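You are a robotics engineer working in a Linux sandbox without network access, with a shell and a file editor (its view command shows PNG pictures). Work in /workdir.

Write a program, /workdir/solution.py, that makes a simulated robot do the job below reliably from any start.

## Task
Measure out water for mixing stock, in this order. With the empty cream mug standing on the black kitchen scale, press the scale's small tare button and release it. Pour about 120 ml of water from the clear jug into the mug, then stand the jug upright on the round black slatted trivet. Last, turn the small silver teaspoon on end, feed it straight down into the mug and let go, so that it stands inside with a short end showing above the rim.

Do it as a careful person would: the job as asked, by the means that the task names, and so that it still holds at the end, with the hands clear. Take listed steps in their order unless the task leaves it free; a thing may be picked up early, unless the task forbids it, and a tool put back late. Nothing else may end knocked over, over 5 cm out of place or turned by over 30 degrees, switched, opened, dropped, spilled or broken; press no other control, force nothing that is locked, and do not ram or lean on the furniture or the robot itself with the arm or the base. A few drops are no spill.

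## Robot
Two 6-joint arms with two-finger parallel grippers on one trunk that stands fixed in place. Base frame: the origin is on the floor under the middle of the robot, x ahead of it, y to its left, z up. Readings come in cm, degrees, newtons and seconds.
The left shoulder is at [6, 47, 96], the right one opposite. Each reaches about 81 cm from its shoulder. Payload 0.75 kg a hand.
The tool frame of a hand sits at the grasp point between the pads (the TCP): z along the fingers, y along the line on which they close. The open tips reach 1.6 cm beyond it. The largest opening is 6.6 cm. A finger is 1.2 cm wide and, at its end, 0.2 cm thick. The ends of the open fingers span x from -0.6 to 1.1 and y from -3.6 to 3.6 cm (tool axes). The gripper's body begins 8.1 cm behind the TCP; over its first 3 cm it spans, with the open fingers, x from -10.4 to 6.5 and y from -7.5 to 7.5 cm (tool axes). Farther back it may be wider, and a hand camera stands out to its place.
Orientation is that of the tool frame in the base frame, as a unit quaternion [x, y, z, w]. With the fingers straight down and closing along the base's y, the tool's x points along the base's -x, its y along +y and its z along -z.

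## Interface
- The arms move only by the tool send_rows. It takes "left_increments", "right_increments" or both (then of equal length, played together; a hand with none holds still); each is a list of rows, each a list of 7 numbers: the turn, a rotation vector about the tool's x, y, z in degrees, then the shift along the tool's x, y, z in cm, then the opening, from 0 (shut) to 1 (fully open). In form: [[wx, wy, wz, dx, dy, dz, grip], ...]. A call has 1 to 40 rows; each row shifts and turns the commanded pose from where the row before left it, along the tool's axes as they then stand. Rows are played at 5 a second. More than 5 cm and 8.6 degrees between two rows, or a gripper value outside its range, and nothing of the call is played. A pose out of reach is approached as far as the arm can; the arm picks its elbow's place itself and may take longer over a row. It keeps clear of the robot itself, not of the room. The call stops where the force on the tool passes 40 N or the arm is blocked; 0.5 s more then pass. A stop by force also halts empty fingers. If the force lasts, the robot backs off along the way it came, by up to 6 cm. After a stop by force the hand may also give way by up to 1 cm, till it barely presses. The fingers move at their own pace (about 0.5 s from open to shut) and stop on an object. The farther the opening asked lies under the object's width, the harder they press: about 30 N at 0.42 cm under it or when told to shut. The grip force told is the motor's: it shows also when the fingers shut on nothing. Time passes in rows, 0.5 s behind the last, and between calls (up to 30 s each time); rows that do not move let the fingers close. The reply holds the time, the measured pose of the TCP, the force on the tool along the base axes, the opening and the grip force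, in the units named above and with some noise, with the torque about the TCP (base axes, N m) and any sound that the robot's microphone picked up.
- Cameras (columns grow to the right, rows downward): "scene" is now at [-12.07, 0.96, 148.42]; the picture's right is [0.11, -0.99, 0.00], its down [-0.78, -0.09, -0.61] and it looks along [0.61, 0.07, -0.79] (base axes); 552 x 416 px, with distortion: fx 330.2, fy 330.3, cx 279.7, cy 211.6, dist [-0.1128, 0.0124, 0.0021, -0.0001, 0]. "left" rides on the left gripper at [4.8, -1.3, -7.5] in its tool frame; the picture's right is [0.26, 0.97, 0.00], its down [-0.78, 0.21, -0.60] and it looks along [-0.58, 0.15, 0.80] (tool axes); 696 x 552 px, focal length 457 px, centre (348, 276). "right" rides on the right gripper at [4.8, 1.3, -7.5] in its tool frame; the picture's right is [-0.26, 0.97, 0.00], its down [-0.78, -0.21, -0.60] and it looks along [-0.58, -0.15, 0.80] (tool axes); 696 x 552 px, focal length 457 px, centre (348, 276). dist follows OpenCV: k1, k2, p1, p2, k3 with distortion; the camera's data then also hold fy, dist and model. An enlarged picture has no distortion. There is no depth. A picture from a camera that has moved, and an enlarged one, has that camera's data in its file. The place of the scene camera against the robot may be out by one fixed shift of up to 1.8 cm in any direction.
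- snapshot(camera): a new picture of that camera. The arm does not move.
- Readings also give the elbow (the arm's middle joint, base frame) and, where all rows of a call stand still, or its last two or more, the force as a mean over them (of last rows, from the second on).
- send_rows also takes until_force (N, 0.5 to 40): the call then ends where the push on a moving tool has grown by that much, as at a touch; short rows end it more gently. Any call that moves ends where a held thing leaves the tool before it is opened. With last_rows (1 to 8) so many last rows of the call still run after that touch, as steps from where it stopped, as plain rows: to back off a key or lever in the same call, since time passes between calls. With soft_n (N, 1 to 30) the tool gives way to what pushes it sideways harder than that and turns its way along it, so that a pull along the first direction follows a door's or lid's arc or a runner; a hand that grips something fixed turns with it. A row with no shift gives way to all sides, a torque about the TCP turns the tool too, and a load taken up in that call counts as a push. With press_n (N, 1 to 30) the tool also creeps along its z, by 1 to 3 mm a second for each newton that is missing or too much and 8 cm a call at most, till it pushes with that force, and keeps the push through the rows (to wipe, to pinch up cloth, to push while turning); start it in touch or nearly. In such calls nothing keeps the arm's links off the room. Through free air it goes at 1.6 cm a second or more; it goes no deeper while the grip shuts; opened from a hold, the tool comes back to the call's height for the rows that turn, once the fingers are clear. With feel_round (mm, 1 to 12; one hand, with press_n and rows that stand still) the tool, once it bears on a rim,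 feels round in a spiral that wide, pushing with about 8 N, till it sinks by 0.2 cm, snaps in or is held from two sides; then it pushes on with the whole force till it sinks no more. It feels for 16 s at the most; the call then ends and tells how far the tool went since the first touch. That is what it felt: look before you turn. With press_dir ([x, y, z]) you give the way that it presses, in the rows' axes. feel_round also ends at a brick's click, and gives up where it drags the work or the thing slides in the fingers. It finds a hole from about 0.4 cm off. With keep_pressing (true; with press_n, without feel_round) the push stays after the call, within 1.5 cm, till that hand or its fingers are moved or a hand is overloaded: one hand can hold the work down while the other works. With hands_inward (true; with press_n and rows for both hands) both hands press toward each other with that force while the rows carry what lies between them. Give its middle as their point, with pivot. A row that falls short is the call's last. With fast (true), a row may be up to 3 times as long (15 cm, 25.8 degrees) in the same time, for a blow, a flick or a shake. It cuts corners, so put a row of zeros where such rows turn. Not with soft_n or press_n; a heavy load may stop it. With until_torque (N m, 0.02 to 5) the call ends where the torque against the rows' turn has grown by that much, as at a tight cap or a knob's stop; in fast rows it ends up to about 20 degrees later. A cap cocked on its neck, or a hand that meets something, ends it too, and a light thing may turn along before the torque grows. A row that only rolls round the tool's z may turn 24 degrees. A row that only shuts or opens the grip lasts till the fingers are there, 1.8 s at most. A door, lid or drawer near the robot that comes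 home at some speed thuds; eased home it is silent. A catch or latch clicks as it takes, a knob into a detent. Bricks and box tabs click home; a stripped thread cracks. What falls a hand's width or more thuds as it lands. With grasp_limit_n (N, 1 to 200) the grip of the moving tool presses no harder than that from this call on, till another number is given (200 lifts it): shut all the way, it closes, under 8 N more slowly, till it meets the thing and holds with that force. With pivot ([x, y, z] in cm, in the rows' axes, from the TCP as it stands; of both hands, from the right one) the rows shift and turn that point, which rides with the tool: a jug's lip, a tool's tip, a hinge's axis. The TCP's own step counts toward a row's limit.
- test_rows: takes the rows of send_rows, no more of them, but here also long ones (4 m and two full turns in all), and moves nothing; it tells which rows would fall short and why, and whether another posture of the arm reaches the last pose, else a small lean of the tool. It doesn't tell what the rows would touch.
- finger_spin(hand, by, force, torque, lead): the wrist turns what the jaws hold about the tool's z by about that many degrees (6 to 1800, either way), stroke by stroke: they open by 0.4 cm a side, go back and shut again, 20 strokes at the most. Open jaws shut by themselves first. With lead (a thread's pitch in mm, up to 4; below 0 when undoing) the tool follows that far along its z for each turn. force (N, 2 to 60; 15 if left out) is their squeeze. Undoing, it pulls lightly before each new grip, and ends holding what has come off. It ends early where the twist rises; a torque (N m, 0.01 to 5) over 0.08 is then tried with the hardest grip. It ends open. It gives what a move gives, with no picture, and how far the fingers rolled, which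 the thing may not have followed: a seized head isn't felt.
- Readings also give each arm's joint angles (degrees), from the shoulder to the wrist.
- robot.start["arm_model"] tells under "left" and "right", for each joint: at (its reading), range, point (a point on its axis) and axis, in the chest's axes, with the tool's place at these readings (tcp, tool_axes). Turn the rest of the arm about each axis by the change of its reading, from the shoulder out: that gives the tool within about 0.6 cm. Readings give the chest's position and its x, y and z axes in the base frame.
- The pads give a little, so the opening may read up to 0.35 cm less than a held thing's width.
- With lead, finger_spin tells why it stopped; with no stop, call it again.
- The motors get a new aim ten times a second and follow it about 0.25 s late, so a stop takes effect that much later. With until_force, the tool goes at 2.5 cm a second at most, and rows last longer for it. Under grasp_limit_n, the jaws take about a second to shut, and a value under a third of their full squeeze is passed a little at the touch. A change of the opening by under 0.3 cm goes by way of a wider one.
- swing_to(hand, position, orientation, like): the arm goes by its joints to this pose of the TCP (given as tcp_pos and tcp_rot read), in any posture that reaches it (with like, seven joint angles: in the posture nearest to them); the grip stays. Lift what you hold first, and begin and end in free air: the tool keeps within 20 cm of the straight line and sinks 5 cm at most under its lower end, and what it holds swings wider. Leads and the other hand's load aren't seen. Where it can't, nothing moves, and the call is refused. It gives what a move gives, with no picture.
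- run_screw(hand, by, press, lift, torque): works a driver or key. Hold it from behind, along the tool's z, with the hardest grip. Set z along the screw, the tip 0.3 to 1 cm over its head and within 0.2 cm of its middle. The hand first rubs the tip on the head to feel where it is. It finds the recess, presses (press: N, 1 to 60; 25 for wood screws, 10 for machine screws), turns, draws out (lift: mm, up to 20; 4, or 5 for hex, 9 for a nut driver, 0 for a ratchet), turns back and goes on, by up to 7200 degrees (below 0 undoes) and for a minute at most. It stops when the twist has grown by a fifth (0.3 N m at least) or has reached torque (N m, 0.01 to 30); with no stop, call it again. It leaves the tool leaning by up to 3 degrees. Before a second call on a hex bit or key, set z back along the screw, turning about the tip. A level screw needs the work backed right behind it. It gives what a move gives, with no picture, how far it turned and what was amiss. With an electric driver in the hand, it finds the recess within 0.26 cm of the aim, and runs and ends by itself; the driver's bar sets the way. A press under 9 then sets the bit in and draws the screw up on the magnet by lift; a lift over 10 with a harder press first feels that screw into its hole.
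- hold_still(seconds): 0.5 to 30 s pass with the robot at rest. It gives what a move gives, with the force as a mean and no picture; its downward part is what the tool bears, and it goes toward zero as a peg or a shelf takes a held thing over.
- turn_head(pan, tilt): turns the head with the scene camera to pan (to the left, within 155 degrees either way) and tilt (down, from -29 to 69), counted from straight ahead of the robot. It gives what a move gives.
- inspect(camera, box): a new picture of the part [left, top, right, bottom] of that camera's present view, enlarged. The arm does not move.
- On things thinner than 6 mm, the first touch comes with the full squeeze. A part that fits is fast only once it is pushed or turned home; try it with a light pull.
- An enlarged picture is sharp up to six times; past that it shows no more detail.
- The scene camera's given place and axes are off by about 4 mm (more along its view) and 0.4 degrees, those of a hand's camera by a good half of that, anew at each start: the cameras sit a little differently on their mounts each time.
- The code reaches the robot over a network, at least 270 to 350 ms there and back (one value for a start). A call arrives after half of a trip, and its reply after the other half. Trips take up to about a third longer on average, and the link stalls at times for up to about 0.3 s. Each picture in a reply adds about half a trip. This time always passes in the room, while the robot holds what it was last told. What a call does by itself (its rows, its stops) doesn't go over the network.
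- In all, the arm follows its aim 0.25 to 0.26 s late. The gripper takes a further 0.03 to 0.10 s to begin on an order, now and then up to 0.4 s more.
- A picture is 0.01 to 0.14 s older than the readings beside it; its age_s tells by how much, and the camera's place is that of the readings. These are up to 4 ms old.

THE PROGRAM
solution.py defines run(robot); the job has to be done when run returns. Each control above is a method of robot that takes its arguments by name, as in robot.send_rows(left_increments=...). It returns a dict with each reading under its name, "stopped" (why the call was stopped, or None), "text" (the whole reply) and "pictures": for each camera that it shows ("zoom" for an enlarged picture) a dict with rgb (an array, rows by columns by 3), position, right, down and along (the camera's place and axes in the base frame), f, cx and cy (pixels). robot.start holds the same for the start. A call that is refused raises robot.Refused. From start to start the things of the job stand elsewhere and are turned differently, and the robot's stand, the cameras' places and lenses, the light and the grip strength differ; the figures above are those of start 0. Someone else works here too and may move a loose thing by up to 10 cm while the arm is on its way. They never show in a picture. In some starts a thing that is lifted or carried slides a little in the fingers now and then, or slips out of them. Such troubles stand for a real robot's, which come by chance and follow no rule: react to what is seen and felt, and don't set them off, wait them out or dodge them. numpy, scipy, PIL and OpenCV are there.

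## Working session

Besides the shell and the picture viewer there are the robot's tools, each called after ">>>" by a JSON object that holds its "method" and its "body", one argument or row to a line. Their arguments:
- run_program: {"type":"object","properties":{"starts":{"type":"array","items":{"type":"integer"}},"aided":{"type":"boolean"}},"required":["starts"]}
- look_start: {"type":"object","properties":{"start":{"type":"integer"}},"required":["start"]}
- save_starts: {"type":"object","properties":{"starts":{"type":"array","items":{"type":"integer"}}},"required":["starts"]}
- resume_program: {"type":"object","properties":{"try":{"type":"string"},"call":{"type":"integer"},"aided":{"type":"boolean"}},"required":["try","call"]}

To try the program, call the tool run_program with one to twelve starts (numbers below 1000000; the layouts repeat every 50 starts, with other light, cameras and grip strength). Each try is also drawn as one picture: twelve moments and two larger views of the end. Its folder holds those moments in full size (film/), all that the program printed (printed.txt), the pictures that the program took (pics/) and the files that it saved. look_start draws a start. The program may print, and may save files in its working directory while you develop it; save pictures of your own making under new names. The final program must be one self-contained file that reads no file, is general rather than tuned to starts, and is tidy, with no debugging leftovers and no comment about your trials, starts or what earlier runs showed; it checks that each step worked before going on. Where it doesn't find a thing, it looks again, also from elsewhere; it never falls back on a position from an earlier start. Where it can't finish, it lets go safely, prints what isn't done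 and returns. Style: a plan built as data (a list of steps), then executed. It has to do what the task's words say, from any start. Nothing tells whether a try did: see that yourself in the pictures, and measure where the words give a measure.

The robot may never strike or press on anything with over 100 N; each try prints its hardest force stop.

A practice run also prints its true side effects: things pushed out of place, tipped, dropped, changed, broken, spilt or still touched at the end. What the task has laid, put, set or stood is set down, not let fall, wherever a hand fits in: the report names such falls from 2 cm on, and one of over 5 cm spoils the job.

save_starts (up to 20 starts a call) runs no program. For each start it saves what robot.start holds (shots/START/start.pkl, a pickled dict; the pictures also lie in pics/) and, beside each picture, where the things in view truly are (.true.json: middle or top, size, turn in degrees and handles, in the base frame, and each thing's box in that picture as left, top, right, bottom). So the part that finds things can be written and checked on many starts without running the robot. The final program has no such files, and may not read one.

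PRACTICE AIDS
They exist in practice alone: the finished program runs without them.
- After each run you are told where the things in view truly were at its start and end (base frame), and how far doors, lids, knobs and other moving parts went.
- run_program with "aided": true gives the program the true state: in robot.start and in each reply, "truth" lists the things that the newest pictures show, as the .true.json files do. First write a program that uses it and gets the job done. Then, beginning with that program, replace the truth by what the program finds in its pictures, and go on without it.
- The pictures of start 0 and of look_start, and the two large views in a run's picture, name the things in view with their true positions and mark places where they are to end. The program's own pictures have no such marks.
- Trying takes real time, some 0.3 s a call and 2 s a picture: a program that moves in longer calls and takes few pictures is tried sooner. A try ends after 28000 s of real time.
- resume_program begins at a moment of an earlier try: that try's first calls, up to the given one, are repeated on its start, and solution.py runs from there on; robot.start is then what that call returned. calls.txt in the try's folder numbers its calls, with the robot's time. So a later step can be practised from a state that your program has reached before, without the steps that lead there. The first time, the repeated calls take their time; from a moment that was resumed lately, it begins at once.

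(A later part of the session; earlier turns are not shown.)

```bash
cd /workdir; cat src/00_head.py src/10_geom.py src/20_view.py src/30_shapes.py
```

```text
"""Tares the scale, pours 120 ml into the mug, stands the jug on the trivet and the teaspoon in the mug.

Things are found by fitting their outlines to edges in the pictures. Frames are 4 x 4 matrices in the base
frame; lengths are in cm and angles in degrees.
"""
import re
from collections import Counter, namedtuple
from functools import cached_property
from itertools import product

import cv2
import numpy as np
from scipy.spatial.transform import Rotation


class Trouble(Exception):
    """A step did not work out."""

# ---------------------------------------------------------------- frames


def shift(x=0.0, y=0.0, z=0.0):
    frame = np.eye(4)
    frame[:3, 3] = x, y, z
    return frame


def turn(vector):
    """The frame turned by a rotation vector given in degrees."""
    frame = np.eye(4)
    frame[:3, :3] = cv2.Rodrigues(np.radians(np.asarray(vector, float)))[0]
    return frame


def turn_x(angle):
    return turn([angle, 0, 0])


def turn_y(angle):
    return turn([0, angle, 0])


def turn_z(angle):
    return turn([0, 0, angle])


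def place(frame):
    return frame[:3, 3]


def carry(frame, points):
    return np.asarray(points, float) @ frame[:3, :3].T + place(frame)


def inverse(frame):
    return np.linalg.inv(frame)


def turn_between(first, second):
    """The rotation vector, in the first frame's axes, that leads to the second."""
    return Rotation.from_matrix(first[:3, :3].T @ second[:3, :3]).as_rotvec(degrees=True)


def distance(first, second):
    return float(np.linalg.norm(place(first) - place(second)))


def heading(frame):
    return float(np.degrees(np.arctan2(frame[1, 0], frame[0, 0])))


def lean(frame):
    return float(np.degrees(np.arccos(np.clip(frame[2, 2], -1, 1))))


def wrap(angle):
    return (angle + 180.0) % 360.0 - 180.0


def unit(vectors):
    return vectors / (np.linalg.norm(vectors, axis=-1, keepdims=True) + 1e-9)


def between(first, second, step, swing):
    """Frames on the straight way to the second, at most step cm and swing degrees apart."""
    vector = turn_between(first, second)
    count = int(np.ceil(max(distance(first, second) / step, np.linalg.norm(vector) / swing, 1)))
    way = place(second) - place(first)
    return [shift(*(way * k / count)) @ first @ turn(vector * k / count) for k in range(1, count + 1)]

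# ---------------------------------------------------------------- pictures

COLOUR_PLANES = np.float32([[0.33, -0.75, 0.9], [0.33, -0.75, -0.9], [0.33, 1.5, 0.0]])


class View:
    """A picture with its camera; hulls are the robot's parts that may hide things in it."""

    def __init__(self, picture, hulls=()):
        self.rgb = np.asarray(picture["rgb"])
        self.size = np.array(self.rgb.shape[1::-1])
        self.eye = np.asarray(picture["position"], float)
        self.axes = np.array([picture["right"], picture["down"], picture["along"]], float)
        self.focal = np.array([picture["f"], picture.get("fy", picture["f"])])
        self.centre = np.array([picture["cx"], picture["cy"]]) - 0.5
        self.dist = picture.get("dist")
        self.hulls = hulls
        self.fields = {}

    def project(self, points):
        local = (np.asarray(points, float) - self.eye) @ self.axes.T
        flat = local[..., :2] / np.maximum(local[..., 2:], 0.5)
        if self.dist is not None:
            square = np.minimum((flat**2).sum(-1, keepdims=True), 2.5)
            flat = flat * (1 + self.dist[0] * square + self.dist[1] * square**2)
        return flat * self.focal + self.centre

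    def on_level(self, pixels, height):
        """Where the rays through these pixels of an undistorted picture meet a level plane."""
        flat = (np.asarray(pixels, float) - self.centre) / self.focal
        rays = flat @ self.axes[:2] + self.axes[2]
        return self.eye + rays * (height - self.eye[2]) / rays[..., 2:]

    def pixels_per_cm(self, point):
        return self.focal[0] / max((np.asarray(point) - self.eye) @ self.axes[2], 1.0)

    @staticmethod
    def sample(image, pixels):
        grid = np.clip(pixels, -1e4, 1e4).astype(np.float32)
        return cv2.remap(image, grid[..., 0], grid[..., 1], cv2.INTER_LINEAR)

    def flattened(self, frame, length, width, cell):
        """The frame's xy plane as seen from above: rows run along its x and columns along its y."""
        rows, columns = np.meshgrid(np.arange(cell - length, length, 2 * cell) / 2,
                                    np.arange(cell - width, width, 2 * cell) / 2, indexing="ij")
        points = carry(frame, np.dstack([rows, columns, 0 * rows]))
        return self.sample(self.rgb, self.project(points)).astype(np.float32), points

    @cached_property
    def open_part(self):
        """1 where the picture is neither its border nor covered by the robot."""
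        mask = np.zeros(self.rgb.shape[:2], np.uint8)
        mask[3:-3, 3:-3] = 1
        for hull in self.hulls:
            ahead = hull[(hull - self.eye) @ self.axes[2] > 1.0]
            if len(ahead) > 3:
                corners = cv2.convexHull(np.clip(self.project(ahead), -1e4, 1e4).astype(np.int32))
                cv2.fillConvexPoly(mask, corners, 0)
        return cv2.erode(mask, np.ones((9, 9), np.uint8)).astype(np.float32)

    @cached_property
    def edges(self):
        """Thin edges as doubled-angle vectors; faint and strong edges come out nearly equally long."""
        planes = cv2.GaussianBlur(self.rgb.astype(np.float32), (0, 0), 1.0) @ COLOUR_PLANES
        across = cv2.Sobel(planes, cv2.CV_32F, 1, 0, scale=0.125)
        down = cv2.Sobel(planes, cv2.CV_32F, 0, 1, scale=0.125)
        doubled = np.dstack([(across**2 - down**2).sum(2), 2 * (across * down).sum(2)])
        power = np.hypot(doubled[..., 0], doubled[..., 1])
        angle = np.arctan2(doubled[..., 1], doubled[..., 0]) / 2
        grid = np.dstack(np.meshgrid(np.arange(self.size[0]), np.arange(self.size[1])))
        normal = np.dstack([np.cos(angle), np.sin(angle)])
        crest = (power >= self.sample(power, grid + normal)) & (power > self.sample(power, grid - normal))
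        floor = 4 * np.median(power) + 0.5
        return (doubled * (crest * self.open_part / (power + floor))[..., None]).astype(np.float32)

    def agreement(self, pixels, normals, blur):
        """About 1 where an edge with that normal lies within blur pixels, 0 or less where none does."""
        if blur not in self.fields:
            self.fields[blur] = cv2.GaussianBlur(self.edges, (0, 0), blur) * np.float32(2.5 * blur)
        field = self.sample(self.fields[blur], pixels)
        cosine, sine = normals[..., 0], normals[..., 1]
        along = field[..., 0] * (cosine**2 - sine**2) + field[..., 1] * 2 * cosine * sine
        askew = field[..., 1] * (cosine**2 - sine**2) - field[..., 0] * 2 * cosine * sine
        return np.clip(along - 0.7 * np.abs(askew), -0.15, 1.0)

    def trace(self, points, tangents):
        """Pixels and picture normals of points on curves."""
        pixels = self.project(points)
        along = unit(self.project(points + 0.05 * tangents) - pixels)
        return pixels, along[..., ::-1] * [1, -1]


def scan(view, outline, frames, blur, thin=1):
    """How well an outline, as it looks in the first frame, matches the picture in each of the frames."""
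    points, tangents = (part[::thin] for part in outline(carry(inverse(frames[0]), view.eye)))
    scores = []
    for first in range(0, len(frames), 2000):
        turns, places = frames[first:first + 2000, :3, :3], frames[first:first + 2000, None, :3, 3]
        pixels, normals = view.trace(points @ turns.swapaxes(1, 2) + places, tangents @ turns.swapaxes(1, 2))
        seen = view.sample(view.open_part, pixels).sum(1)
        scores.append(view.agreement(pixels, normals, blur).sum(1) / np.maximum(seen, 0.4 * len(points)))
    return np.concatenate(scores)


def displaced(frame, pivot, changes):
    """The frame after each change: a turn about the pivot in degrees, then a shift, in base axes."""
    changes = np.atleast_2d(changes)
    moves = np.tile(np.eye(4), (len(changes), 1, 1))
    moves[:, :3, :3] = Rotation.from_rotvec(changes[:, :3], degrees=True).as_matrix()
    moves[:, :3, 3] = pivot - moves[:, :3, :3] @ pivot + changes[:, 3:]
    return moves @ frame


def refine(view, outline, guess, pivot, spread, change, reach):
    """Pulls the outline onto the nearest edges, held to the guess by its spread; gives the change."""
    for window in np.geomspace(max(reach, 1.5), 1.5, 9):
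        frame = displaced(guess, pivot, change)[0]
        points, tangents = outline(carry(inverse(frame), view.eye))
        points = carry(frame, points)
        pixels, normals = view.trace(points, tangents @ frame[:3, :3].T)
        steps = np.arange(-int(2.5 * window) - 1, int(2.5 * window) + 2)
        match = view.agreement(pixels[:, None] + steps[:, None] * normals[:, None], normals[:, None], 0.8)
        votes = np.maximum(match, 0)**2 * np.exp(-0.5 * (steps / window)**2)
        total = votes.sum(1) + 1e-6
        offsets = votes @ steps / total
        scatter = votes @ steps**2 / total - offsets**2
        weights = total / (total + 0.5) / (scatter + 0.3 * window**2 + 0.3 * offsets**2) / 6
        nudges = displaced(np.eye(4), pivot + change[3:], np.diag(0.01 * spread))
        slopes = np.array([((view.project(carry(nudge, points)) - pixels) * normals).sum(1) * 100
                           for nudge in nudges])
        held = change / np.maximum(spread, 1e-9)
        change = change + spread * np.linalg.solve((slopes * weights) @ slopes.T + np.eye(6),
                                                   (slopes * weights) @ offsets - held)
    return change


def locate(view, outline, guess, spread, pivot=None):
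    """The best fitting frame near the guess and its match; spread holds three angles and three lengths."""
    spread = np.asarray(spread, float)
    pivot = place(guess) if pivot is None else pivot
    random, seeds, fits = np.random.default_rng(0), np.zeros((1, 6)), []
    blur = float(np.clip(0.4 * view.pixels_per_cm(place(guess)), 4, 12))
    for width in (1.2, 0.45, 0.2):
        scaled = random.choice(seeds, 3000) + width * random.normal(size=(3000, 6)) * (spread > 0)
        scores = scan(view, outline, displaced(guess, pivot, scaled * spread), round(blur), thin=2)
        seeds = scaled[np.argsort(0.003 * (scaled**2).sum(1) - scores)[:80]]
        for seed in seeds[:4]:
            change = refine(view, outline, guess, pivot, spread, seed * spread, 1.5 * blur)
            frames = displaced(guess, pivot, change)
            match = scan(view, outline, frames, 1.5)[0]
            fits.append((match - 0.003 * ((change / np.maximum(spread, 1e-9))**2).sum(), frames[0], match))
        blur /= 1.5
    return max(fits, key=lambda fit: fit[0])[1:]
# ---------------------------------------------------------------- shapes of the things
# An outline takes the eye's place in the thing's own frame and gives points and tangents of its edges.

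TABLE = 85.0
JUG_RIM, JUG_FOOT, JUG_HEIGHT, JUG_SPOUT = 6.0, 5.0, 14.5, 1.15
JUG_LIP = np.array([-JUG_RIM - JUG_SPOUT, 0, JUG_HEIGHT])
JUG_HANDLE = np.array([[6.2, 13.45, 0.5, 1.0], [7.0, 13.45, 0.5, 1.0], [7.8, 13.45, 0.5, 1.0],
                       [8.6, 13.3, 0.52, 1.05], [9.3, 12.8, 0.55, 1.1], [9.65, 12.0, 0.55, 1.1],
                       [9.7, 11.0, 0.55, 1.1], [9.55, 8.0, 0.55, 1.1], [9.4, 5.0, 0.5, 1.0],
                       [9.3, 3.0, 0.45, 0.85]])
MUG_RADIUS, MUG_BORE, MUG_HEIGHT, MUG_FLOOR = 3.9, 3.45, 9.5, 0.7
MUG_HANDLE = np.array([[4.2, 7.8, 0.45, 0.65], [5.2, 8.2, 0.45, 0.65], [6.0, 7.9, 0.45, 0.65],
                       [6.8, 7.1, 0.45, 0.65], [7.15, 5.8, 0.45, 0.65], [6.95, 4.5, 0.45, 0.65],
                       [6.3, 3.3, 0.45, 0.65], [5.3, 2.3, 0.45, 0.65], [4.2, 1.8, 0.45, 0.65]])
SCALE_HEIGHT, SCALE_LENGTH, SCALE_WIDTH = 1.8, 22.0, 17.0
MUG_ON_SCALE = shift(1.8, 0, SCALE_HEIGHT)
DISPLAY = shift(-8.6, 0, SCALE_HEIGHT + 0.05)
DISPLAY_HEIGHT, DISPLAY_WIDTH = 2.4, 6.0
BUTTON = shift(-8.6, -5.5, SCALE_HEIGHT + 0.3)
BUTTON_RADIUS = 0.85
TRIVET_RADIUS, TRIVET_HEIGHT = 9.0, 1.8
SPOON_TIP = np.array([7.0, 0, 1.1])
SPOON_BOWL, SPOON_BOWL_SIZE = np.array([4.7, 0, 1.15]), np.array([2.25, 1.45, 1.0])
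SPOON_SHAPE = np.array([[-7.0, 0.1, 0.2], [-6.8, 0.38, 0.2], [-6.2, 0.46, 0.2], [-5.0, 0.44, 0.27],
                        [-3.0, 0.36, 0.55], [-1.0, 0.28, 0.9], [1.0, 0.21, 1.2], [2.35, 0.2, 1.3],
                        [2.6, 0.55, 1.25], [3.0, 1.0, 1.2], [3.6, 1.33, 1.18], [4.4, 1.45, 1.15],
                        [5.3, 1.33, 1.12], [6.2, 0.98, 1.1], [6.8, 0.5, 1.1], [7.0, 0.1, 1.1]])
FULL_TURN = np.arange(0, 361, 5.0)


def curve(points, spacing):
    """Evenly spaced rows along a chain of rows whose first three columns are a place, with its tangents."""
    points = np.asarray(points, float)
    run = np.concatenate([[0], np.cumsum(np.linalg.norm(np.diff(points[:, :3], axis=0), axis=1))])
    stops = np.linspace(0, run[-1], max(int(run[-1] / spacing), 1) + 1)
    even = np.column_stack([np.interp(stops, run, column) for column in points.T])
    return (even[1:] + even[:-1]) / 2, unit(np.diff(even[:, :3], axis=0))


def ring(radius, height, angles):
    angles = np.radians(angles)
    return np.column_stack([radius * np.cos(angles), radius * np.sin(angles), height + 0 * angles])


def joined(*curves):
    return tuple(np.vstack(parts) for parts in zip(*curves))


def cone_edges(eye, foot, top, height, spacing):
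    """The two flanks and the near side of the foot of an upright cone."""
    facing = np.degrees(np.arctan2(eye[1], eye[0]))
    half = np.degrees(np.arccos(np.clip((foot + (top - foot) * eye[2] / height) / np.hypot(*eye[:2]), -0.9, 0.98)))
    flanks = [curve(np.vstack([ring(foot, 0.3, [angle]), ring(top, height, [angle])]), spacing)
              for angle in (facing - half, facing + half)]
    return joined(*flanks, curve(ring(foot, 0.25, facing + np.linspace(-half, half, 24)), spacing))


def jug_body_outline(eye):
    return joined(curve(ring(JUG_RIM - 0.05, JUG_HEIGHT, FULL_TURN), 0.6),
                  cone_edges(eye, JUG_FOOT, JUG_RIM - 0.05, JUG_HEIGHT - 0.7, 0.6))


def handle_edges(eye, handle):
    """Both edges of a handle; each row of it holds a reach, a height, half the thickness and half the width."""
    out, up, thick, wide = handle.T
    spine, tangents = curve(np.column_stack([out, 0 * out, up, thick, wide]), 0.4)
    across = np.cross(tangents, [0, 1, 0]) * spine[:, 3:4]
    sideways = np.array([0, 1, 0]) * spine[:, 4:5]
    outward = np.cross(tangents, eye - spine[:, :3])
    share = unit(np.column_stack([(across * outward).sum(1), (sideways * outward).sum(1)]))
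    bulge = across * share[:, :1] + sideways * share[:, 1:]
    return joined((spine[:, :3] + bulge, tangents), (spine[:, :3] - bulge, tangents))


def jug_outline(eye):
    radius = JUG_RIM + JUG_SPOUT * np.exp(-((FULL_TURN - 180) / 19)**2)
    return joined(curve(ring(radius, JUG_HEIGHT - 0.05, FULL_TURN), 0.5),
                  cone_edges(eye, JUG_FOOT, JUG_RIM - 0.05, JUG_HEIGHT - 0.7, 0.5), handle_edges(eye, JUG_HANDLE))


def mug_outline(eye):
    return joined(curve(ring(MUG_RADIUS - 0.05, MUG_HEIGHT - 0.1, FULL_TURN), 0.5),
                  curve(ring(MUG_BORE, MUG_HEIGHT - 0.1, FULL_TURN), 0.5),
                  cone_edges(eye, MUG_RADIUS - 0.1, MUG_RADIUS, MUG_HEIGHT - 0.3, 0.5))


def mug_handle_outline(eye):
    return handle_edges(eye, MUG_HANDLE)


def trivet_outline(eye):
    return joined(curve(ring(TRIVET_RADIUS - 0.05, TRIVET_HEIGHT - 0.3, FULL_TURN), 0.6))


def rectangle(frame, length, width, corner, spacing):
    x, y = length / 2, width / 2
    sides = [[(-x, corner - y, 0), (-x, y - corner, 0)], [(x, corner - y, 0), (x, y - corner, 0)],
             [(corner - x, -y, 0), (x - corner, -y, 0)], [(corner - x, y, 0), (x - corner, y, 0)]]
    return joined(*[curve(carry(frame, side), spacing) for side in sides])


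def display_outline(eye):
    return rectangle(DISPLAY, DISPLAY_HEIGHT, DISPLAY_WIDTH, 0.1, 0.25)


def scale_outline(eye):
    return joined(display_outline(eye), rectangle(shift(z=SCALE_HEIGHT - 0.3), SCALE_LENGTH, SCALE_WIDTH, 2.0, 0.7))


def button_outline(eye):
    letter = [[(0.36, -0.36, 0), (0.36, 0.36, 0)], *[[(0.2, y, 0), (-0.4, y, 0)] for y in (0.09, -0.09)]]
    return joined(curve(carry(BUTTON, ring(BUTTON_RADIUS, 0, FULL_TURN)), 0.15),
                  *[curve(carry(BUTTON, stroke), 0.08) for stroke in letter])


def panel_outline(eye):
    return joined(scale_outline(eye), button_outline(eye))


def scale_and_mug_outline(eye):
    points, tangents = mug_outline(carry(inverse(MUG_ON_SCALE), eye))
    return joined(scale_outline(eye), (carry(MUG_ON_SCALE, points), tangents))


def spoon_outline(eye):
    """Both sides of handle and bowl, and the bowl's belly where it shows beyond the rim."""
    towards = unit((eye - SPOON_BOWL) / SPOON_BOWL_SIZE)
    across = unit(np.cross(towards, [0, 0, 1]))
    below = np.cross(towards, across)
    belly = ring(1, 0, np.arange(10, 171, 10.0))[:, :2] @ [across, below] * SPOON_BOWL_SIZE + SPOON_BOWL
    return joined(curve(SPOON_SHAPE, 0.3), curve(SPOON_SHAPE * [1, -1, 1], 0.3), curve(belly, 0.4))
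```

```bash
cd /workdir; cat src/40_arm.py src/50_cell.py
```

```text
# ---------------------------------------------------------------- arms

SHOULDERS = {"left": np.array([6.0, 47.0, 96.0]), "right": np.array([6.0, -47.0, 96.0])}
JOINT_SIGNS = {"left": np.array([-1, 1, 1, -1, 1, -1]), "right": np.ones(6)}
JOINT_LOW = np.array([-175.0, -104.0, 2.0, -175.0, 0.0, -175.0])
JOINT_HIGH = np.array([175.0, 70.0, 178.0, 175.0, 126.0, 175.0])
UPPER_ARM, FOREARM, HAND, ELBOW_OFFSET = 30.59, 30.0, 20.0, 11.25
FULL_OPENING = 6.6
FINGERTIP = 1.6
FINGERS_DOWN = turn_y(180)
TRAVEL_HEIGHT = TABLE + 18.5


def arm_frames(side, joints):
    """The frames of elbow and tool at these joint angles."""
    base, shoulder, elbow, roll, pitch, spin = joints
    upper = shift(*SHOULDERS[side]) @ turn_z(base) @ turn_y(shoulder + ELBOW_OFFSET) @ shift(z=UPPER_ARM)
    lower = upper @ turn_y(elbow - ELBOW_OFFSET)
    return lower, lower @ shift(z=FOREARM) @ turn_z(roll) @ turn_y(pitch) @ turn_z(spin) @ shift(z=HAND)


def joints_for(side, tool, near=None):
    """Joint angles for a tool frame, counted on from those near; the elbow is stretched if it is too far."""
    wrist = carry(tool, [0, 0, -HAND]) - SHOULDERS[side]
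    span = np.clip(np.linalg.norm(wrist), 1.0, UPPER_ARM + FOREARM)
    base = np.degrees(np.arctan2(wrist[1], wrist[0]))
    slope = np.degrees(np.arctan2(np.hypot(wrist[0], wrist[1]), wrist[2]))
    upper = slope - np.degrees(np.arccos(min(1, (UPPER_ARM**2 + span**2 - FOREARM**2) / (2 * UPPER_ARM * span))))
    lower = slope + np.degrees(np.arccos(min(1, (FOREARM**2 + span**2 - UPPER_ARM**2) / (2 * FOREARM * span))))
    rest = (turn_z(base) @ turn_y(lower)).T[:3, :3] @ tool[:3, :3]
    wrist_angles = np.degrees([np.arctan2(rest[1, 2], rest[0, 2]), np.arccos(np.clip(rest[2, 2], -1, 1)),
                               np.arctan2(rest[2, 1], -rest[2, 0])])
    joints = np.array([base, upper - ELBOW_OFFSET, lower - upper + ELBOW_OFFSET, *wrist_angles])
    return joints if near is None else near + wrap(joints - near)


def joint_room(side, way, joints=None):
    """The least room, in degrees, to a joint's limit, a straight wrist or a stretched elbow on a way."""
    room = np.inf
    for tool in way:
        joints = joints_for(side, tool, joints)
        room = min(room, (joints - JOINT_LOW).min(), (JOINT_HIGH - joints).min(),
                   joints[4] - 8, (joints[2] - ELBOW_OFFSET - 8) / 2)
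    return float(room)


def box(xs, ys, zs):
    return np.array([(x, y, z) for x in xs for y in ys for z in zs], float)


def finger_hulls(opening):
    """The corners of both fingers, in tool axes."""
    finger = np.vstack([box((-0.6, 0.8), (0, 0.2), (FINGERTIP,)), box((-3.0, 2.6), (0.3, 2.9), (-5.2,))])
    return [(finger + [0, opening / 2, 0]) * [1, side, 1] for side in (1, -1)]


def hand_hulls(opening):
    """The corners of the fingers, their rail, the two cameras and the wrist, in tool axes."""
    return finger_hulls(opening) + [box((-3.0, 3.0), (-7.5, 7.5), (-8.1, -11.0)),
                                    box((-3.0, 2.6), (-2.9 - opening / 2, 2.9 + opening / 2), (-5.2, -8.1)),
                                    box((3.0, 6.5), (-2.0, 2.0), (-7.0, -10.5)),
                                    box((-10.4, -3.0), (-2.2, 2.2), (-9.0, -13.0)),
                                    box((-3.5, 3.5), (-3.0, 3.0), (-11.0, -23.0))]


def hand_points(opening):
    """Corners of the gripper and points halfway between them, in tool axes."""
    return np.vstack([np.unique(((hull[:, None] + hull) / 2).reshape(-1, 3), axis=0) for hull in hand_hulls(opening)])


def lift_needed(points, obstacles, gap):
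    """How far points must rise to keep a gap from upright cylinders, each (middle, radius, top)."""
    lift = -np.inf
    for middle, radius, top in obstacles:
        beside = np.maximum(np.linalg.norm(points[:, :2] - middle[:2], axis=1) - radius, 0)
        near = beside < gap
        lift = (top + np.sqrt(gap**2 - beside[near]**2) - points[near, 2]).max(initial=lift)
    return float(lift)


def clearance(points, obstacles):
    """The least distance from points to the obstacles."""
    return min(np.hypot(np.maximum(np.linalg.norm(points[:, :2] - middle[:2], axis=1) - radius, 0),
                        np.maximum(points[:, 2] - top, 0)).min() for middle, radius, top in obstacles)


def level(top):
    """An obstacle that fills the room up to that height."""
    return np.zeros(3), np.inf, top


def hopping(way, points, obstacles, gap):
    """The way, raised smoothly wherever points that ride on it would come too near an obstacle."""
    lifts = np.array([max(lift_needed(carry(frame, points), obstacles, gap), 0) for frame in way])
    index = np.arange(len(way))
    lifts = (lifts - 1.2 * np.abs(index[:, None] - index)).max(1)
    return [shift(z=lift) @ frame for lift, frame in zip(lifts, way)]


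class Arm:
    """One arm. Moves are counted from the measured pose, so the arm's lag never makes it overshoot."""

    def __init__(self, cell, side):
        self.cell, self.side = cell, side
        self.opening = self.width

    def reading(self, name):
        return self.cell.readings[f"{self.side}_{name}"]

    @property
    def tool(self):
        frame = shift(*self.reading("tcp_pos"))
        frame[:3, :3] = Rotation.from_quat(self.reading("tcp_rot")).as_matrix()
        return frame

    @property
    def joints(self):
        return np.delete(self.reading("joint angles"), 2) * JOINT_SIGNS[self.side]

    @property
    def width(self):
        return self.reading("width")

    def hulls(self):
        elbow, tool = arm_frames(self.side, self.joints)[0], self.tool
        limb = box((-3.5, 3.5), (-3.5, 3.5), (-3.5, 3.5))
        ends = [SHOULDERS[self.side], place(elbow), carry(tool, [0, 0, -HAND])]
        links = [np.vstack([limb + first, limb + second]) for first, second in zip(ends, ends[1:])]
        return [carry(tool, hull) for hull in hand_hulls(self.width)] + links

    def play(self, way, **options):
        """Sends one row for each frame of the way; tells why the robot stopped, or None."""
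        rows, last = [], self.tool
        grip = float(np.clip(self.opening / FULL_OPENING, 0, 1))
        for frame in way:
            rows.append([*map(float, turn_between(last, frame)), *map(float, place(inverse(last) @ frame)), grip])
            last = frame
        for first in range(0, len(rows), 40):
            rows_now = {f"{self.side}_increments": rows[first:first + 40]}
            stopped = self.cell.call("send_rows", **rows_now, **options)["stopped"]
            if stopped:
                return stopped
        return None

    def route(self, goals, step, swing):
        way = [self.tool]
        for goal in goals:
            way += between(way[-1], goal, step, swing)
        return way[1:]

    def move(self, *goals, step=2.5, swing=6.0):
        """Goes straight through the goals in free air."""
        stopped = self.play(self.route(goals, step, swing))
        if stopped or distance(self.tool, goals[-1]) > 5:
            raise Trouble(f"the {self.side} arm did not get there: {stopped or 'out of reach'}")

    def settle(self, goal, within=0.2, tries=3, step=1.0, swing=3.0):
        """Goes to the goal and makes up for what the soft joints fall short by."""
        for _ in range(tries):
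            if distance(self.tool, goal) < within and np.linalg.norm(turn_between(self.tool, goal)) < 4 * within:
                return
            self.move(goal, step=step, swing=swing)

    def travel(self, goal, load=None):
        """Goes to the goal joint by joint, high above the worktop, and then straight down to it."""
        points = hand_points(FULL_OPENING) if load is None else np.vstack([hand_points(self.width), load])
        start, end = (self.joints, joints_for(self.side, goal))
        count = int(np.abs(end - start).max() / 7) + 1
        way = [arm_frames(self.side, start + (end - start) * k / count)[1] for k in range(count + 1)]
        self.move(*hopping(way, points, [level(TRAVEL_HEIGHT)], 1.0), goal, step=3.0, swing=8.0)

    def touch_down(self, newtons):
        """Creeps straight down, by 2 cm or so, till the fingers bear on something with that force."""
        stopped = self.play([self.tool] * 20, press_n=newtons, press_dir=(-self.tool[2, :3]).tolist())
        if stopped:
            raise Trouble(f"the {self.side} arm was stopped: {stopped}")

    def stand_by(self):
        """Backs off along the fingers and a little upwards, and goes to wait beside the scene."""
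        rest = shift(28, np.sign(SHOULDERS[self.side][1]) * 45, 117) @ FINGERS_DOWN
        try:
            if lift_needed(carry(self.tool, hand_points(self.width)), [level(TRAVEL_HEIGHT)], 1.0) > 0:
                self.move(shift(z=2.5) @ self.tool @ shift(z=-9), step=1.5)
            if distance(self.tool, rest) > 4:
                self.travel(rest)
        except Trouble:
            if place(self.tool)[2] < TRAVEL_HEIGHT:
                raise
            self.unfold(rest)

    def unfold(self, goal):
        """Has the robot find its own way to the goal, for an arm that is stuck above the things."""
        like = np.insert(joints_for(self.side, goal) * JOINT_SIGNS[self.side], 2, 0)
        self.cell.call("swing_to", hand=self.side, position=place(goal).tolist(),
                       orientation=Rotation.from_matrix(goal[:3, :3]).as_quat().tolist(), like=like.tolist())

    def grip(self, opening, newtons=200):
        """Opens or shuts the fingers; a stop by force halts them, so they are then told once more."""
        self.opening = opening
        if self.play([self.tool] * 3, grasp_limit_n=newtons):
            self.play([self.tool] * 3)

# ---------------------------------------------------------------- the robot and its cameras

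HEAD_POSES = [(0, 52), (14, 47), (-14, 57)]


class Cell:
    """The robot with its newest readings, its arms and its cameras."""

    def __init__(self, robot):
        self.robot, self.readings = robot, robot.start
        self.left, self.right = Arm(self, "left"), Arm(self, "right")
        self.eye_too_high = 0.0
        self.wide = None

    def call(self, name, **arguments):
        try:
            reply = getattr(self.robot, name)(**arguments)
        except self.robot.Refused as refusal:
            raise Trouble(f"{name} was refused: {refusal}") from refusal
        if "left_tcp_pos" in reply:
            self.readings = reply
        return reply

    def scene_view(self, picture):
        view = View(picture, self.left.hulls() + self.right.hulls())
        view.eye = view.eye - [0, 0, self.eye_too_high]
        return view

    def overview(self, pan, tilt):
        self.call("turn_head", pan=pan, tilt=tilt)
        self.wide = self.scene_view(self.call("snapshot", camera="scene")["pictures"]["scene"])

    def zoom(self, point, radius):
        """An enlarged picture from the scene camera of what lies within the radius of the point."""
        reach = min(radius * self.wide.pixels_per_cm(point), self.wide.size[1] / 2 - 2) * np.array([4 / 3, 1])
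        middle = np.clip(self.wide.project(point), reach, self.wide.size - reach)
        corners = [int(value) for value in (*(middle - reach), *(middle + reach))]
        return self.scene_view(self.call("inspect", camera="scene", box=corners)["pictures"]["zoom"])

    def hand_view(self, arm):
        picture = self.call("snapshot", camera=arm.side)["pictures"][arm.side]
        return View(picture, [carry(arm.tool, hull) for hull in finger_hulls(arm.width)])
```

```bash
cd /workdir; cat src/60_find.py
```

```text
# ---------------------------------------------------------------- finding the things

SPOON_AREA = np.array([38.0, 24.0, TABLE + 0.8])
GLYPH_WIDTH = 27
GLYPHS = {
    "0": "158851 495584 781077 870078 870069 870078 781077 495495 168961",
    "1": "047700 688800 517800 007800 007810 007810 007810 337833 788888",
    "2": "168861 695596 550088 000396 003882 038720 387100 795444 888888",
    "3": "168861 685586 440087 002485 007861 002387 440068 784488 278872",
    "4": "001771 005881 028681 065581 371581 752582 888888 111582 000471",
    "5": "578884 683332 671100 686761 785685 110178 320078 783585 278861",
    "6": "048861 396586 781021 874651 886696 881079 781069 495387 168972",
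    "7": "788888 455488 000393 001870 004930 018700 039500 059300 058200",
    "8": "268861 683485 871186 484583 288871 771286 860078 782387 279972",
    "9": "167750 684584 870187 870178 685588 167678 121187 684594 278850",
    "g": "278667 693398 870078 870078 781188 398788 033278 483386 158851",
}


def read_glyph(ink):
    if ink.shape[0] < 12:
        return "-"
    cells = cv2.resize(ink, (6, 9), interpolation=cv2.INTER_AREA).ravel()
    likeness, name = max((np.corrcoef(cells, [int(c) for c in shades.replace(" ", "")])[0, 1], name)
                         for name, shades in GLYPHS.items())
    return name if likeness > 0.8 else "?"


def read_display(view, scale):
    """The grams that the scale shows, or None where the display is hidden or unreadable."""
    grey = view.flattened(scale @ DISPLAY @ turn_z(180), DISPLAY_HEIGHT - 0.2, DISPLAY_WIDTH - 0.3, 0.04)[0].mean(2)
    paper = cv2.morphologyEx(grey, cv2.MORPH_CLOSE, np.ones((21, 21))) + 1
    if paper.min() < 0.5 * np.median(paper):
        return None
    ink = 1 - grey / paper
    ink = np.clip(ink / np.percentile(ink, 97), 0, 1)
    blobs = cv2.connectedComponentsWithStats((ink > 0.5).astype(np.uint8))[2][1:]
    words = [ink[y:y + h, x:x + w] for x, y, w, h, area in sorted(map(tuple, blobs)) if area > 40]
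    text = "".join(read_glyph(glyph) for word in words
                   for glyph in np.array_split(word, max(round(word.shape[1] / GLYPH_WIDTH), 1), axis=1))
    return int(text[:-1]) if re.fullmatch(r"-?\d+g", text) else None


def peaks(scores, spots, count=5):
    """The indices of the highest scores whose spots lie well apart."""
    found = []
    for _ in range(count):
        found.append(int(np.argmax(scores)))
        scores = np.where(np.linalg.norm(spots - spots[found[-1]], axis=1) < 5, -np.inf, scores)
    return found


def outline_guesses(view, outline, yaws=None):
    """Places on the worktop where an outline matches; without yaws the thing is round."""
    spots = np.array(list(product(np.arange(16.0, 80), np.arange(-50.0, 40), [TABLE])))
    spots = spots[np.argsort(np.linalg.norm(spots - spots.mean(0), axis=1))]
    if yaws is None:
        angles = np.degrees(np.arctan2(spots[:, 1] - view.eye[1], spots[:, 0] - view.eye[0]))
    else:
        spots, angles = np.repeat(spots, len(yaws), axis=0), np.tile(yaws, len(spots))
    frames = displaced(np.eye(4), np.zeros(3), np.column_stack([np.outer(angles, [0, 0, 1]), spots]))
    return frames[peaks(scan(view, outline, frames, 2, thin=2), spots)]


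def spoon_guesses(view, grain=0.25):
    """Places where something of the spoon's shape stands out from bare worktop around it."""
    picture, points = view.flattened(shift(*SPOON_AREA), 56, 80, grain)
    ground = cv2.medianBlur(picture.astype(np.uint8), 29).astype(np.float32)
    odd = np.minimum(4 * np.linalg.norm(picture - ground, axis=2) / (np.linalg.norm(ground, axis=2) + 60), 1)
    grey = picture.mean(2)
    bare = (1 - odd) * np.clip(3.5 * grey / (np.percentile(grey, 75) + 1) - 1.5, 0, 1)
    rows, columns = np.mgrid[-9:9.01:grain, -9:9.01:grain]
    yaws, scores = np.arange(0, 360, 7.5), []
    for yaw in np.radians(yaws):
        along, aside = rows * np.cos(yaw) + columns * np.sin(yaw), columns * np.cos(yaw) - rows * np.sin(yaw)
        gap = np.abs(aside) - np.interp(along, *SPOON_SHAPE.T[:2]) + np.maximum(np.abs(along) - SPOON_TIP[0], 0)
        parts = [(odd, (gap < 0.15) & (along < 2)), (odd, (gap < 0.15) & (along >= 2)), (bare, abs(gap - 1.6) < 0.6)]
        handle, bowl, around = (cv2.filter2D(image, -1, part / part.sum()) for image, part in parts)
        scores.append((handle * bowl * around**2).ravel())
    spots, scores = points.reshape(-1, 3), np.array(scores)
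    return [shift(*spots[k, :2], TABLE) @ turn_z(yaws[scores[:, k].argmax()]) for k in peaks(scores.max(0), spots, 7)]


def best_turn(view, outline, frame):
    """The frame turned about its axis so that the outline matches best, and that match."""
    turned = [frame @ turn_z(yaw) for yaw in range(0, 360, 3)]
    return max(((frame, scan(view, outline, frame[None], 2)[0]) for frame in turned), key=lambda fit: fit[1])


def fit_jug(view, guess):
    """Fits the round body first and then looks for the side that the handle is on."""
    body = locate(view, jug_body_outline, guess, (0, 0, 0, 1.2, 1.2, 0))[0]
    return locate(view, jug_outline, best_turn(view, jug_outline, body)[0], (0, 0, 2, 0.4, 0.4, 0))


def fit_mug(view, guess):
    """Fits the round body; where the handle is hidden, it stays on the side that the guess has it on."""
    body, match = locate(view, mug_outline, guess, (0, 0, 0, 1.5, 1.5, 0))
    turned, handle_match = best_turn(view, mug_handle_outline, body)
    return turned if handle_match > 0.45 else body, match


def fitter(outline, *spread):
    return lambda view, guess: locate(view, outline, guess, spread)


Thing = namedtuple("Thing", "name middle radius guesses fit least_match")
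SCALE = Thing("scale", 3, 13, lambda cell: outline_guesses(cell.wide, scale_and_mug_outline, [0, -8, 8, -16, 16]),
              fitter(panel_outline, 0, 0, 4, 1.2, 1.2, 1.5), 0.5)
MUG = Thing("mug", 5, 10, None, fit_mug, 0.28)
JUG = Thing("jug", 7, 14, lambda cell: outline_guesses(cell.wide, jug_body_outline), fit_jug, 0.35)
TRIVET = Thing("trivet", 1, 12, lambda cell: outline_guesses(cell.wide, trivet_outline),
               fitter(trivet_outline, 0, 0, 0, 1.5, 1.5, 0), 0.45)
SPOON = Thing("teaspoon", 1, 9, lambda cell: spoon_guesses(cell.zoom(SPOON_AREA, 32)),
              fitter(spoon_outline, 0, 0, 5, 1, 1, 0), 0.48)


def confirm(cell, thing, guess):
    """The thing's frame, if an enlarged picture shows it near the guess."""
    frame, match = thing.fit(cell.zoom(place(guess) + [0, 0, thing.middle], thing.radius), guess)
    return frame if match > thing.least_match else None


def find(cell, thing, *likely):
    """Looks at the likely places first, then all over the worktop and with the head turned other ways."""
    def guesses():
        yield from (guess for guess in likely if guess is not None)
        for pose in HEAD_POSES:
            cell.overview(*pose)
            yield from thing.guesses(cell)

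    for guess in guesses():
        frame = confirm(cell, thing, guess)
        if frame is not None:
            return frame
    raise Trouble(f"the {thing.name} was not found")


def sight(cell, arm, outline, guess, point, doubt):
    """A thing's frame as the hand's camera sees it, which makes up for the error in the hand's readings."""
    spread = doubt * np.array([2.5, 2.5, 3.5, 1.3, 1.3, 0.8])
    frame, match = locate(cell.hand_view(arm), outline, guess, spread, carry(guess, point))
    if match < 0.38:
        raise Trouble("the hand's camera does not show the thing where it was")
    return frame
```

```bash
cd /workdir; cat -n src/70_job.py | sed -n 1,270p
```

```text
     1	
     2	# ---------------------------------------------------------------- the job
     3	
     4	WATER = 120
     5	JUG_BAR, JUG_CORNER = np.array([9.65, 0, 10.0]), np.array([8.7, 0, 12.8])
     6	JUG_GRIP = shift(*JUG_BAR) @ turn_z(90) @ turn_y(-72) @ FINGERS_DOWN @ shift(z=1.8)
     7	JUG_SQUEEZE = 18  # newtons; a light squeeze does not jerk the water if the handle shifts in the fingers
     8	JUG_SKIN = np.vstack([curve([JUG_LIP, (-6.2, 0, 12.5), (-5.8, 0, 11), (-JUG_FOOT, 0, 0)], 0.5)[0],
     9	                      *[ring(JUG_FOOT + height / JUG_HEIGHT, height, FULL_TURN[::3]) for height in range(0, 15, 2)]])
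    10	SPOON_PINCH = np.array([-5.1, 0, 0])
    11	SPOON_AXIS = np.array([SPOON_TIP[0], 0, 0.7])
    12	EMPTY = 0.08
    13	
    14	
    15	def rating(side, way, obstacles, opening):
    16	    """How comfortable a way of the tool is: the less of joint room and clearance, up to a limit."""
    17	    points = hand_points(opening)
    18	    return min(joint_room(side, way), 6 * min(clearance(carry(tool, points), obstacles) for tool in way), 22)
    19	
    20	
    21	def facing(frame, yaw):
    22	    """An upright frame at the same place with that heading."""
    23	    return shift(*place(frame)) @ turn_z(yaw)
    24	
    25	
    26	def around(frame, point, yaw):
    27	    """The frame turned about the vertical through a point."""
    28	    return shift(*point) @ turn_z(yaw) @ shift(*-point) @ frame
    29	
    30	
    31	class Job:
    32	    """Where the things are, and the steps that work on them."""
    33	
    34	    def __init__(self, robot):
    35	        self.cell = Cell(robot)
    36	        self.left, self.right = self.cell.left, self.cell.right
    37	        self.scale = self.mug = self.jug = self.trivet = self.spoon = None
    38	        self.jug_in_hand = self.spoon_in_hand = None
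    39	        self.poured = None
    40	        self.spoon_let_go = False
    41	
    42	    # ------------------------------------------------------------ looking
    43	
    44	    def mug_room(self):
    45	        parts = [(0, MUG_RADIUS, MUG_HEIGHT), (5.0, 1.4, 8.6), (6.4, 1.4, 7.9)]
    46	        return [(carry(self.mug, [reach, 0, 0]), radius, place(self.mug)[2] + top) for reach, radius, top in parts]
    47	
    48	    def jug_room(self):
    49	        top = place(self.jug)[2] + JUG_HEIGHT
    50	        return [(place(self.jug), JUG_RIM + 1, top), (carry(self.jug, [8, 0, 0]), 2.5, top)]
    51	
    52	    def flat_room(self):
    53	        ends = [(carry(self.scale, [x, 0, 0]), 10.0, TABLE + SCALE_HEIGHT) for x in (-4, 4)]
    54	        return [*ends, (place(self.trivet), TRIVET_RADIUS, TABLE + TRIVET_HEIGHT)]
    55	
    56	    def room_under_jug(self):
    57	        return [*self.mug_room(), *self.flat_room(), level(TABLE)]
    58	
    59	    def find_scale(self):
    60	        """Finds the scale and the mug. The scale's known size tells the scene camera's true height."""
    61	        scale = find(self.cell, SCALE, self.scale)
    62	        error = place(scale)[2] - TABLE
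    63	        self.cell.eye_too_high += error
    64	        self.scale = shift(z=-error) @ scale
    65	        self.mug = self.scale @ MUG_ON_SCALE
    66	        self.find_mug()
    67	
    68	    def find_mug(self):
    69	        mug = confirm(self.cell, MUG, self.mug)
    70	        if mug is None:
    71	            raise Trouble("the mug is not seen on the scale")
    72	        self.mug = mug
    73	
    74	    def weigh(self):
    75	        display = place(self.scale @ DISPLAY)
    76	        for _ in range(3):
    77	            view = self.cell.zoom(display, 5)
    78	            grams = read_display(view, self.scale)
    79	            if grams is None:
    80	                grams = read_display(view, locate(view, display_outline, self.scale, (0, 0, 2, 1, 1, 0.5), display)[0])
    81	            if grams is not None:
    82	                return grams
    83	        raise Trouble("the scale's display cannot be read")
    84	
    85	    def survey(self):
    86	        self.clear_hands()
    87	        self.find_scale()
    88	        self.jug = find(self.cell, JUG, self.jug)
    89	        self.trivet = find(self.cell, TRIVET, self.trivet)
    90	
    91	    def clear_hands(self):
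    92	        """Takes the empty hands out of the way, open."""
    93	        for arm, load in ((self.left, self.spoon_in_hand), (self.right, self.jug_in_hand)):
    94	            if load is None:
    95	                if arm.opening < 3:
    96	                    arm.grip(3.5)
    97	                arm.stand_by()
    98	
    99	    # ------------------------------------------------------------ the tare button
   100	
   101	    def tare(self):
   102	        def comfort(choice):
   103	            arm, press = choice
   104	            way = [self.scale @ press @ shift(z=-back) for back in (16, 0)]
   105	            return rating(arm.side, way, self.mug_room() + self.jug_room(), 0)
   106	
   107	        presses = [BUTTON @ turn_z(yaw) @ turn_y(-22) @ FINGERS_DOWN @ shift(-0.45, 0, -FINGERTIP)
   108	                   for yaw in (0, -15, 15)]
   109	        arm, press = max(product((self.left, self.right), presses), key=comfort)
   110	        arm.opening = 0
   111	        arm.travel(self.scale @ press @ shift(z=-7))
   112	        scale = self.scale
   113	        for back, doubt in ((7, 1.0), (2.8, 0.4)):
   114	            arm.settle(scale @ press @ shift(z=-back))
   115	            scale = sight(self.cell, arm, panel_outline, scale, place(BUTTON), doubt)
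   116	        arm.settle(shift(z=1.0) @ scale @ press, within=0.15)
   117	        arm.touch_down(5)
   118	        arm.stand_by()
   119	        self.find_scale()
   120	        grams = self.weigh()
   121	        if abs(grams) > 1:
   122	            raise Trouble(f"the scale shows {grams} g after the press")
   123	
   124	    # ------------------------------------------------------------ the jug
   125	
   126	    def grip_rating(self, jug):
   127	        grip = jug @ JUG_GRIP
   128	        way = [grip @ shift(z=-12), grip, shift(z=6) @ grip]
   129	        return rating("right", way, self.mug_room(), 3)
   130	
   131	    def handy_place(self):
   132	        """The nearest free place, and the heading, at which the jug's handle is easy to take from the side."""
   133	        def comfort(jug):
   134	            slide = distance(jug, self.jug)
   135	            if slide > 0 and clearance(place(jug)[None], self.flat_room()) < JUG_FOOT + 1:
   136	                return -np.inf
   137	            return min(self.grip_rating(jug), 20) - 0.4 * slide
   138	
   139	        return max((shift(x, y) @ facing(self.jug, yaw)
   140	                    for x, y, yaw in product(range(-3, 10, 3), range(-6, 13, 3), (-105, -95))), key=comfort)
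   141	
   142	    def turn_jug(self):
   143	        """Swings and slides the jug, by the top of its handle, till the hand can take the handle from the side."""
   144	        if self.jug_in_hand is not None:
   145	            return
   146	        for _ in range(4):
   147	            self.jug = find(self.cell, JUG, self.jug)
   148	            goal = self.handy_place()
   149	            if -120 < heading(self.jug) < -70 and self.grip_rating(self.jug) > min(self.grip_rating(goal) - 3, 16):
   150	                return
   151	            self.swing_jug(goal)
   152	        raise Trouble("the jug's handle does not come round")
   153	
   154	    def swing_jug(self, goal):
   155	        def swung(tool, axis, sweep):
   156	            shares = np.linspace(0, 1, int(max(abs(sweep) / 4, distance(goal, self.jug) / 0.4)) + 2)
   157	            return [shift(*slide * share) @ around(tool, axis, sweep * share) for share in shares]
   158	
   159	        def comfort(choice):
   160	            flip, pinch, sweep = choice
   161	            way = swung(self.jug @ pinch, place(self.jug), sweep)
   162	            way = [shift(z=8) @ way[0], *way]
   163	            return min(rating("right", way, self.mug_room(), 4), 12) - abs(sweep) / 90 - 3 * (flip == 0)
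   164	
   165	        arm, slide, short = self.right, place(goal) - place(self.jug), wrap(heading(goal) - heading(self.jug))
   166	        choices = [(flip, shift(*JUG_CORNER) @ turn_z(flip) @ FINGERS_DOWN, sweep)
   167	                   for flip in (180, 0) for sweep in (short, short - 360 * np.sign(short))]
   168	        _, pinch, sweep = max(choices, key=comfort)
   169	        arm.opening = FULL_OPENING
   170	        arm.travel(shift(z=7) @ self.jug @ pinch)
   171	        jug = self.jug
   172	        for height, doubt in ((7, 1.0), (3.5, 0.4)):
   173	            arm.settle(shift(z=height) @ jug @ pinch)
   174	            jug = sight(self.cell, arm, jug_outline, jug, JUG_CORNER, doubt)
   175	        arm.opening = 4.5
   176	        arm.settle(jug @ pinch)
   177	        arm.grip(0)
   178	        if not 1.2 < arm.width < 3:
   179	            raise Trouble("the fingers missed the top of the jug's handle")
   180	        arm.move(*swung(shift(z=0.5) @ arm.tool, carry(jug, [0, 0, JUG_CORNER[2]]), sweep))
   181	        self.jug = goal
   182	        arm.grip(4.5)
   183	        arm.stand_by()
   184	
   185	    def lift_jug(self):
   186	        if self.jug_in_hand is not None:
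   187	            return
   188	        arm, jug = self.right, self.jug
   189	        arm.opening = FULL_OPENING
   190	        arm.travel(jug @ shift(-1.5) @ JUG_GRIP @ shift(z=-13.5))
   191	        for inward, back, doubt in ((1.5, 13.5, 1.0), (0, 8.3, 0.5)):
   192	            arm.settle(jug @ shift(-inward) @ JUG_GRIP @ shift(z=-back))
   193	            jug = sight(self.cell, arm, jug_outline, jug, JUG_BAR, doubt)
   194	        arm.opening = 3.0
   195	        arm.settle(jug @ JUG_GRIP @ shift(z=-5.3))
   196	        arm.settle(jug @ JUG_GRIP)
   197	        arm.grip(0, JUG_SQUEEZE)
   198	        if not 0.3 < arm.width < 1.5:
   199	            raise Trouble("the fingers missed the jug's handle")
   200	        self.jug_in_hand = inverse(arm.tool) @ self.jug
   201	        self.carry_jug(shift(z=4) @ self.jug @ turn_y(4), step=0.5)
   202	        self.see_jug_in_hand()
   203	
   204	    def held_jug(self):
   205	        if self.right.width < EMPTY:
   206	            raise Trouble("the jug has left the hand")
   207	        return self.right.tool @ self.jug_in_hand
   208	
   209	    def carry_jug(self, *goals, step=1.2, swing=3.0):
   210	        self.right.move(*[goal @ inverse(self.jug_in_hand) for goal in goals], step=step, swing=swing)
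   211	
   212	    def see_jug_in_hand(self):
   213	        """Measures how the jug hangs in the hand, unless the arm hides too much of it."""
   214	        guess = self.held_jug()
   215	        view = self.cell.zoom(carry(guess, [0, 0, JUG_HEIGHT / 2]), 14)
   216	        fits = [locate(view, jug_outline, guess, doubt * np.array([4, 4, 4, 1, 1, 1]), carry(guess, JUG_BAR))
   217	                for doubt in (0.6, 1.5)]
   218	        jug, match = fits[int(fits[1][1] > fits[0][1] + 0.05)]
   219	        if match > 0.38:
   220	            self.jug_in_hand = inverse(self.right.tool) @ jug
   221	
   222	    def tilted_jug(self, yaw, tilt, back=0.6, gap=2.3):
   223	        """The tilted jug with its lip that far short of the mug's middle, as low as leaves a gap."""
   224	        frame = facing(self.mug, yaw) @ shift(back, 0, MUG_HEIGHT + 2.5) @ turn_y(-tilt) @ shift(*-JUG_LIP)
   225	        lift = lift_needed(carry(frame, JUG_SKIN), self.room_under_jug(), gap)
   226	        return shift(z=max(lift, 0)) @ frame
   227	
   228	    def bring_jug(self, *goals):
   229	        """Carries the jug through the goals, over whatever is in the way."""
   230	        way = [self.held_jug()]
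   231	        for goal in goals:
   232	            way += between(way[-1], goal, 1.2, 2.5)
   233	        self.carry_jug(*hopping(way, JUG_SKIN, self.room_under_jug(), 2.5)[1:], step=2.0, swing=4.0)
   234	
   235	    def pour(self):
   236	        if self.poured is not None:
   237	            return
   238	
   239	        def stations(yaw):
   240	            """The jug comes upright over the mug and tilts only there."""
   241	            over = [self.tilted_jug(yaw, tilt, back, 3.5) for tilt, back in ((0, 2), (18, 2), (36, 0.6))]
   242	            return [over[0] @ shift(8), *over]
   243	
   244	        def comfort(yaw):
   245	            way = stations(yaw) + [self.tilted_jug(yaw, tilt) for tilt in (55, 68)]
   246	            return min(joint_room("right", [jug @ JUG_GRIP for jug in way]), 15) - abs(yaw + 78) / 8
   247	
   248	        self.find_scale()
   249	        yaw = max(range(-100, -59, 5), key=comfort)
   250	        self.bring_jug(*stations(yaw))
   251	        try:
   252	            tilt, grams = 36.0, self.weigh()
   253	            while grams < WATER - 7:
   254	                tilt = self.meter_water(yaw, self.start_flow(yaw, tilt, grams)) - 9
   255	                self.carry_jug(self.tilted_jug(yaw, tilt, gap=4.0), swing=4.0)
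   256	                self.cell.call("hold_still", seconds=1.5)
   257	                grams = self.weigh()
   258	            self.poured = grams
   259	        finally:
   260	            self.carry_jug(*stations(yaw)[::-1])
   261	
   262	    def tilt_jug(self, yaw, tilt):
   263	        if tilt > 85:
   264	            raise Trouble("the jug gives no more water")
   265	        self.held_jug()
   266	        self.carry_jug(self.tilted_jug(yaw, tilt), swing=2.0)
   267	
   268	    def start_flow(self, yaw, tilt, grams):
   269	        """Tilts the jug, with its lip kept over the mug, till the scale's reading rises; gives the tilt."""
   270	        while self.weigh() < grams + 2:
```

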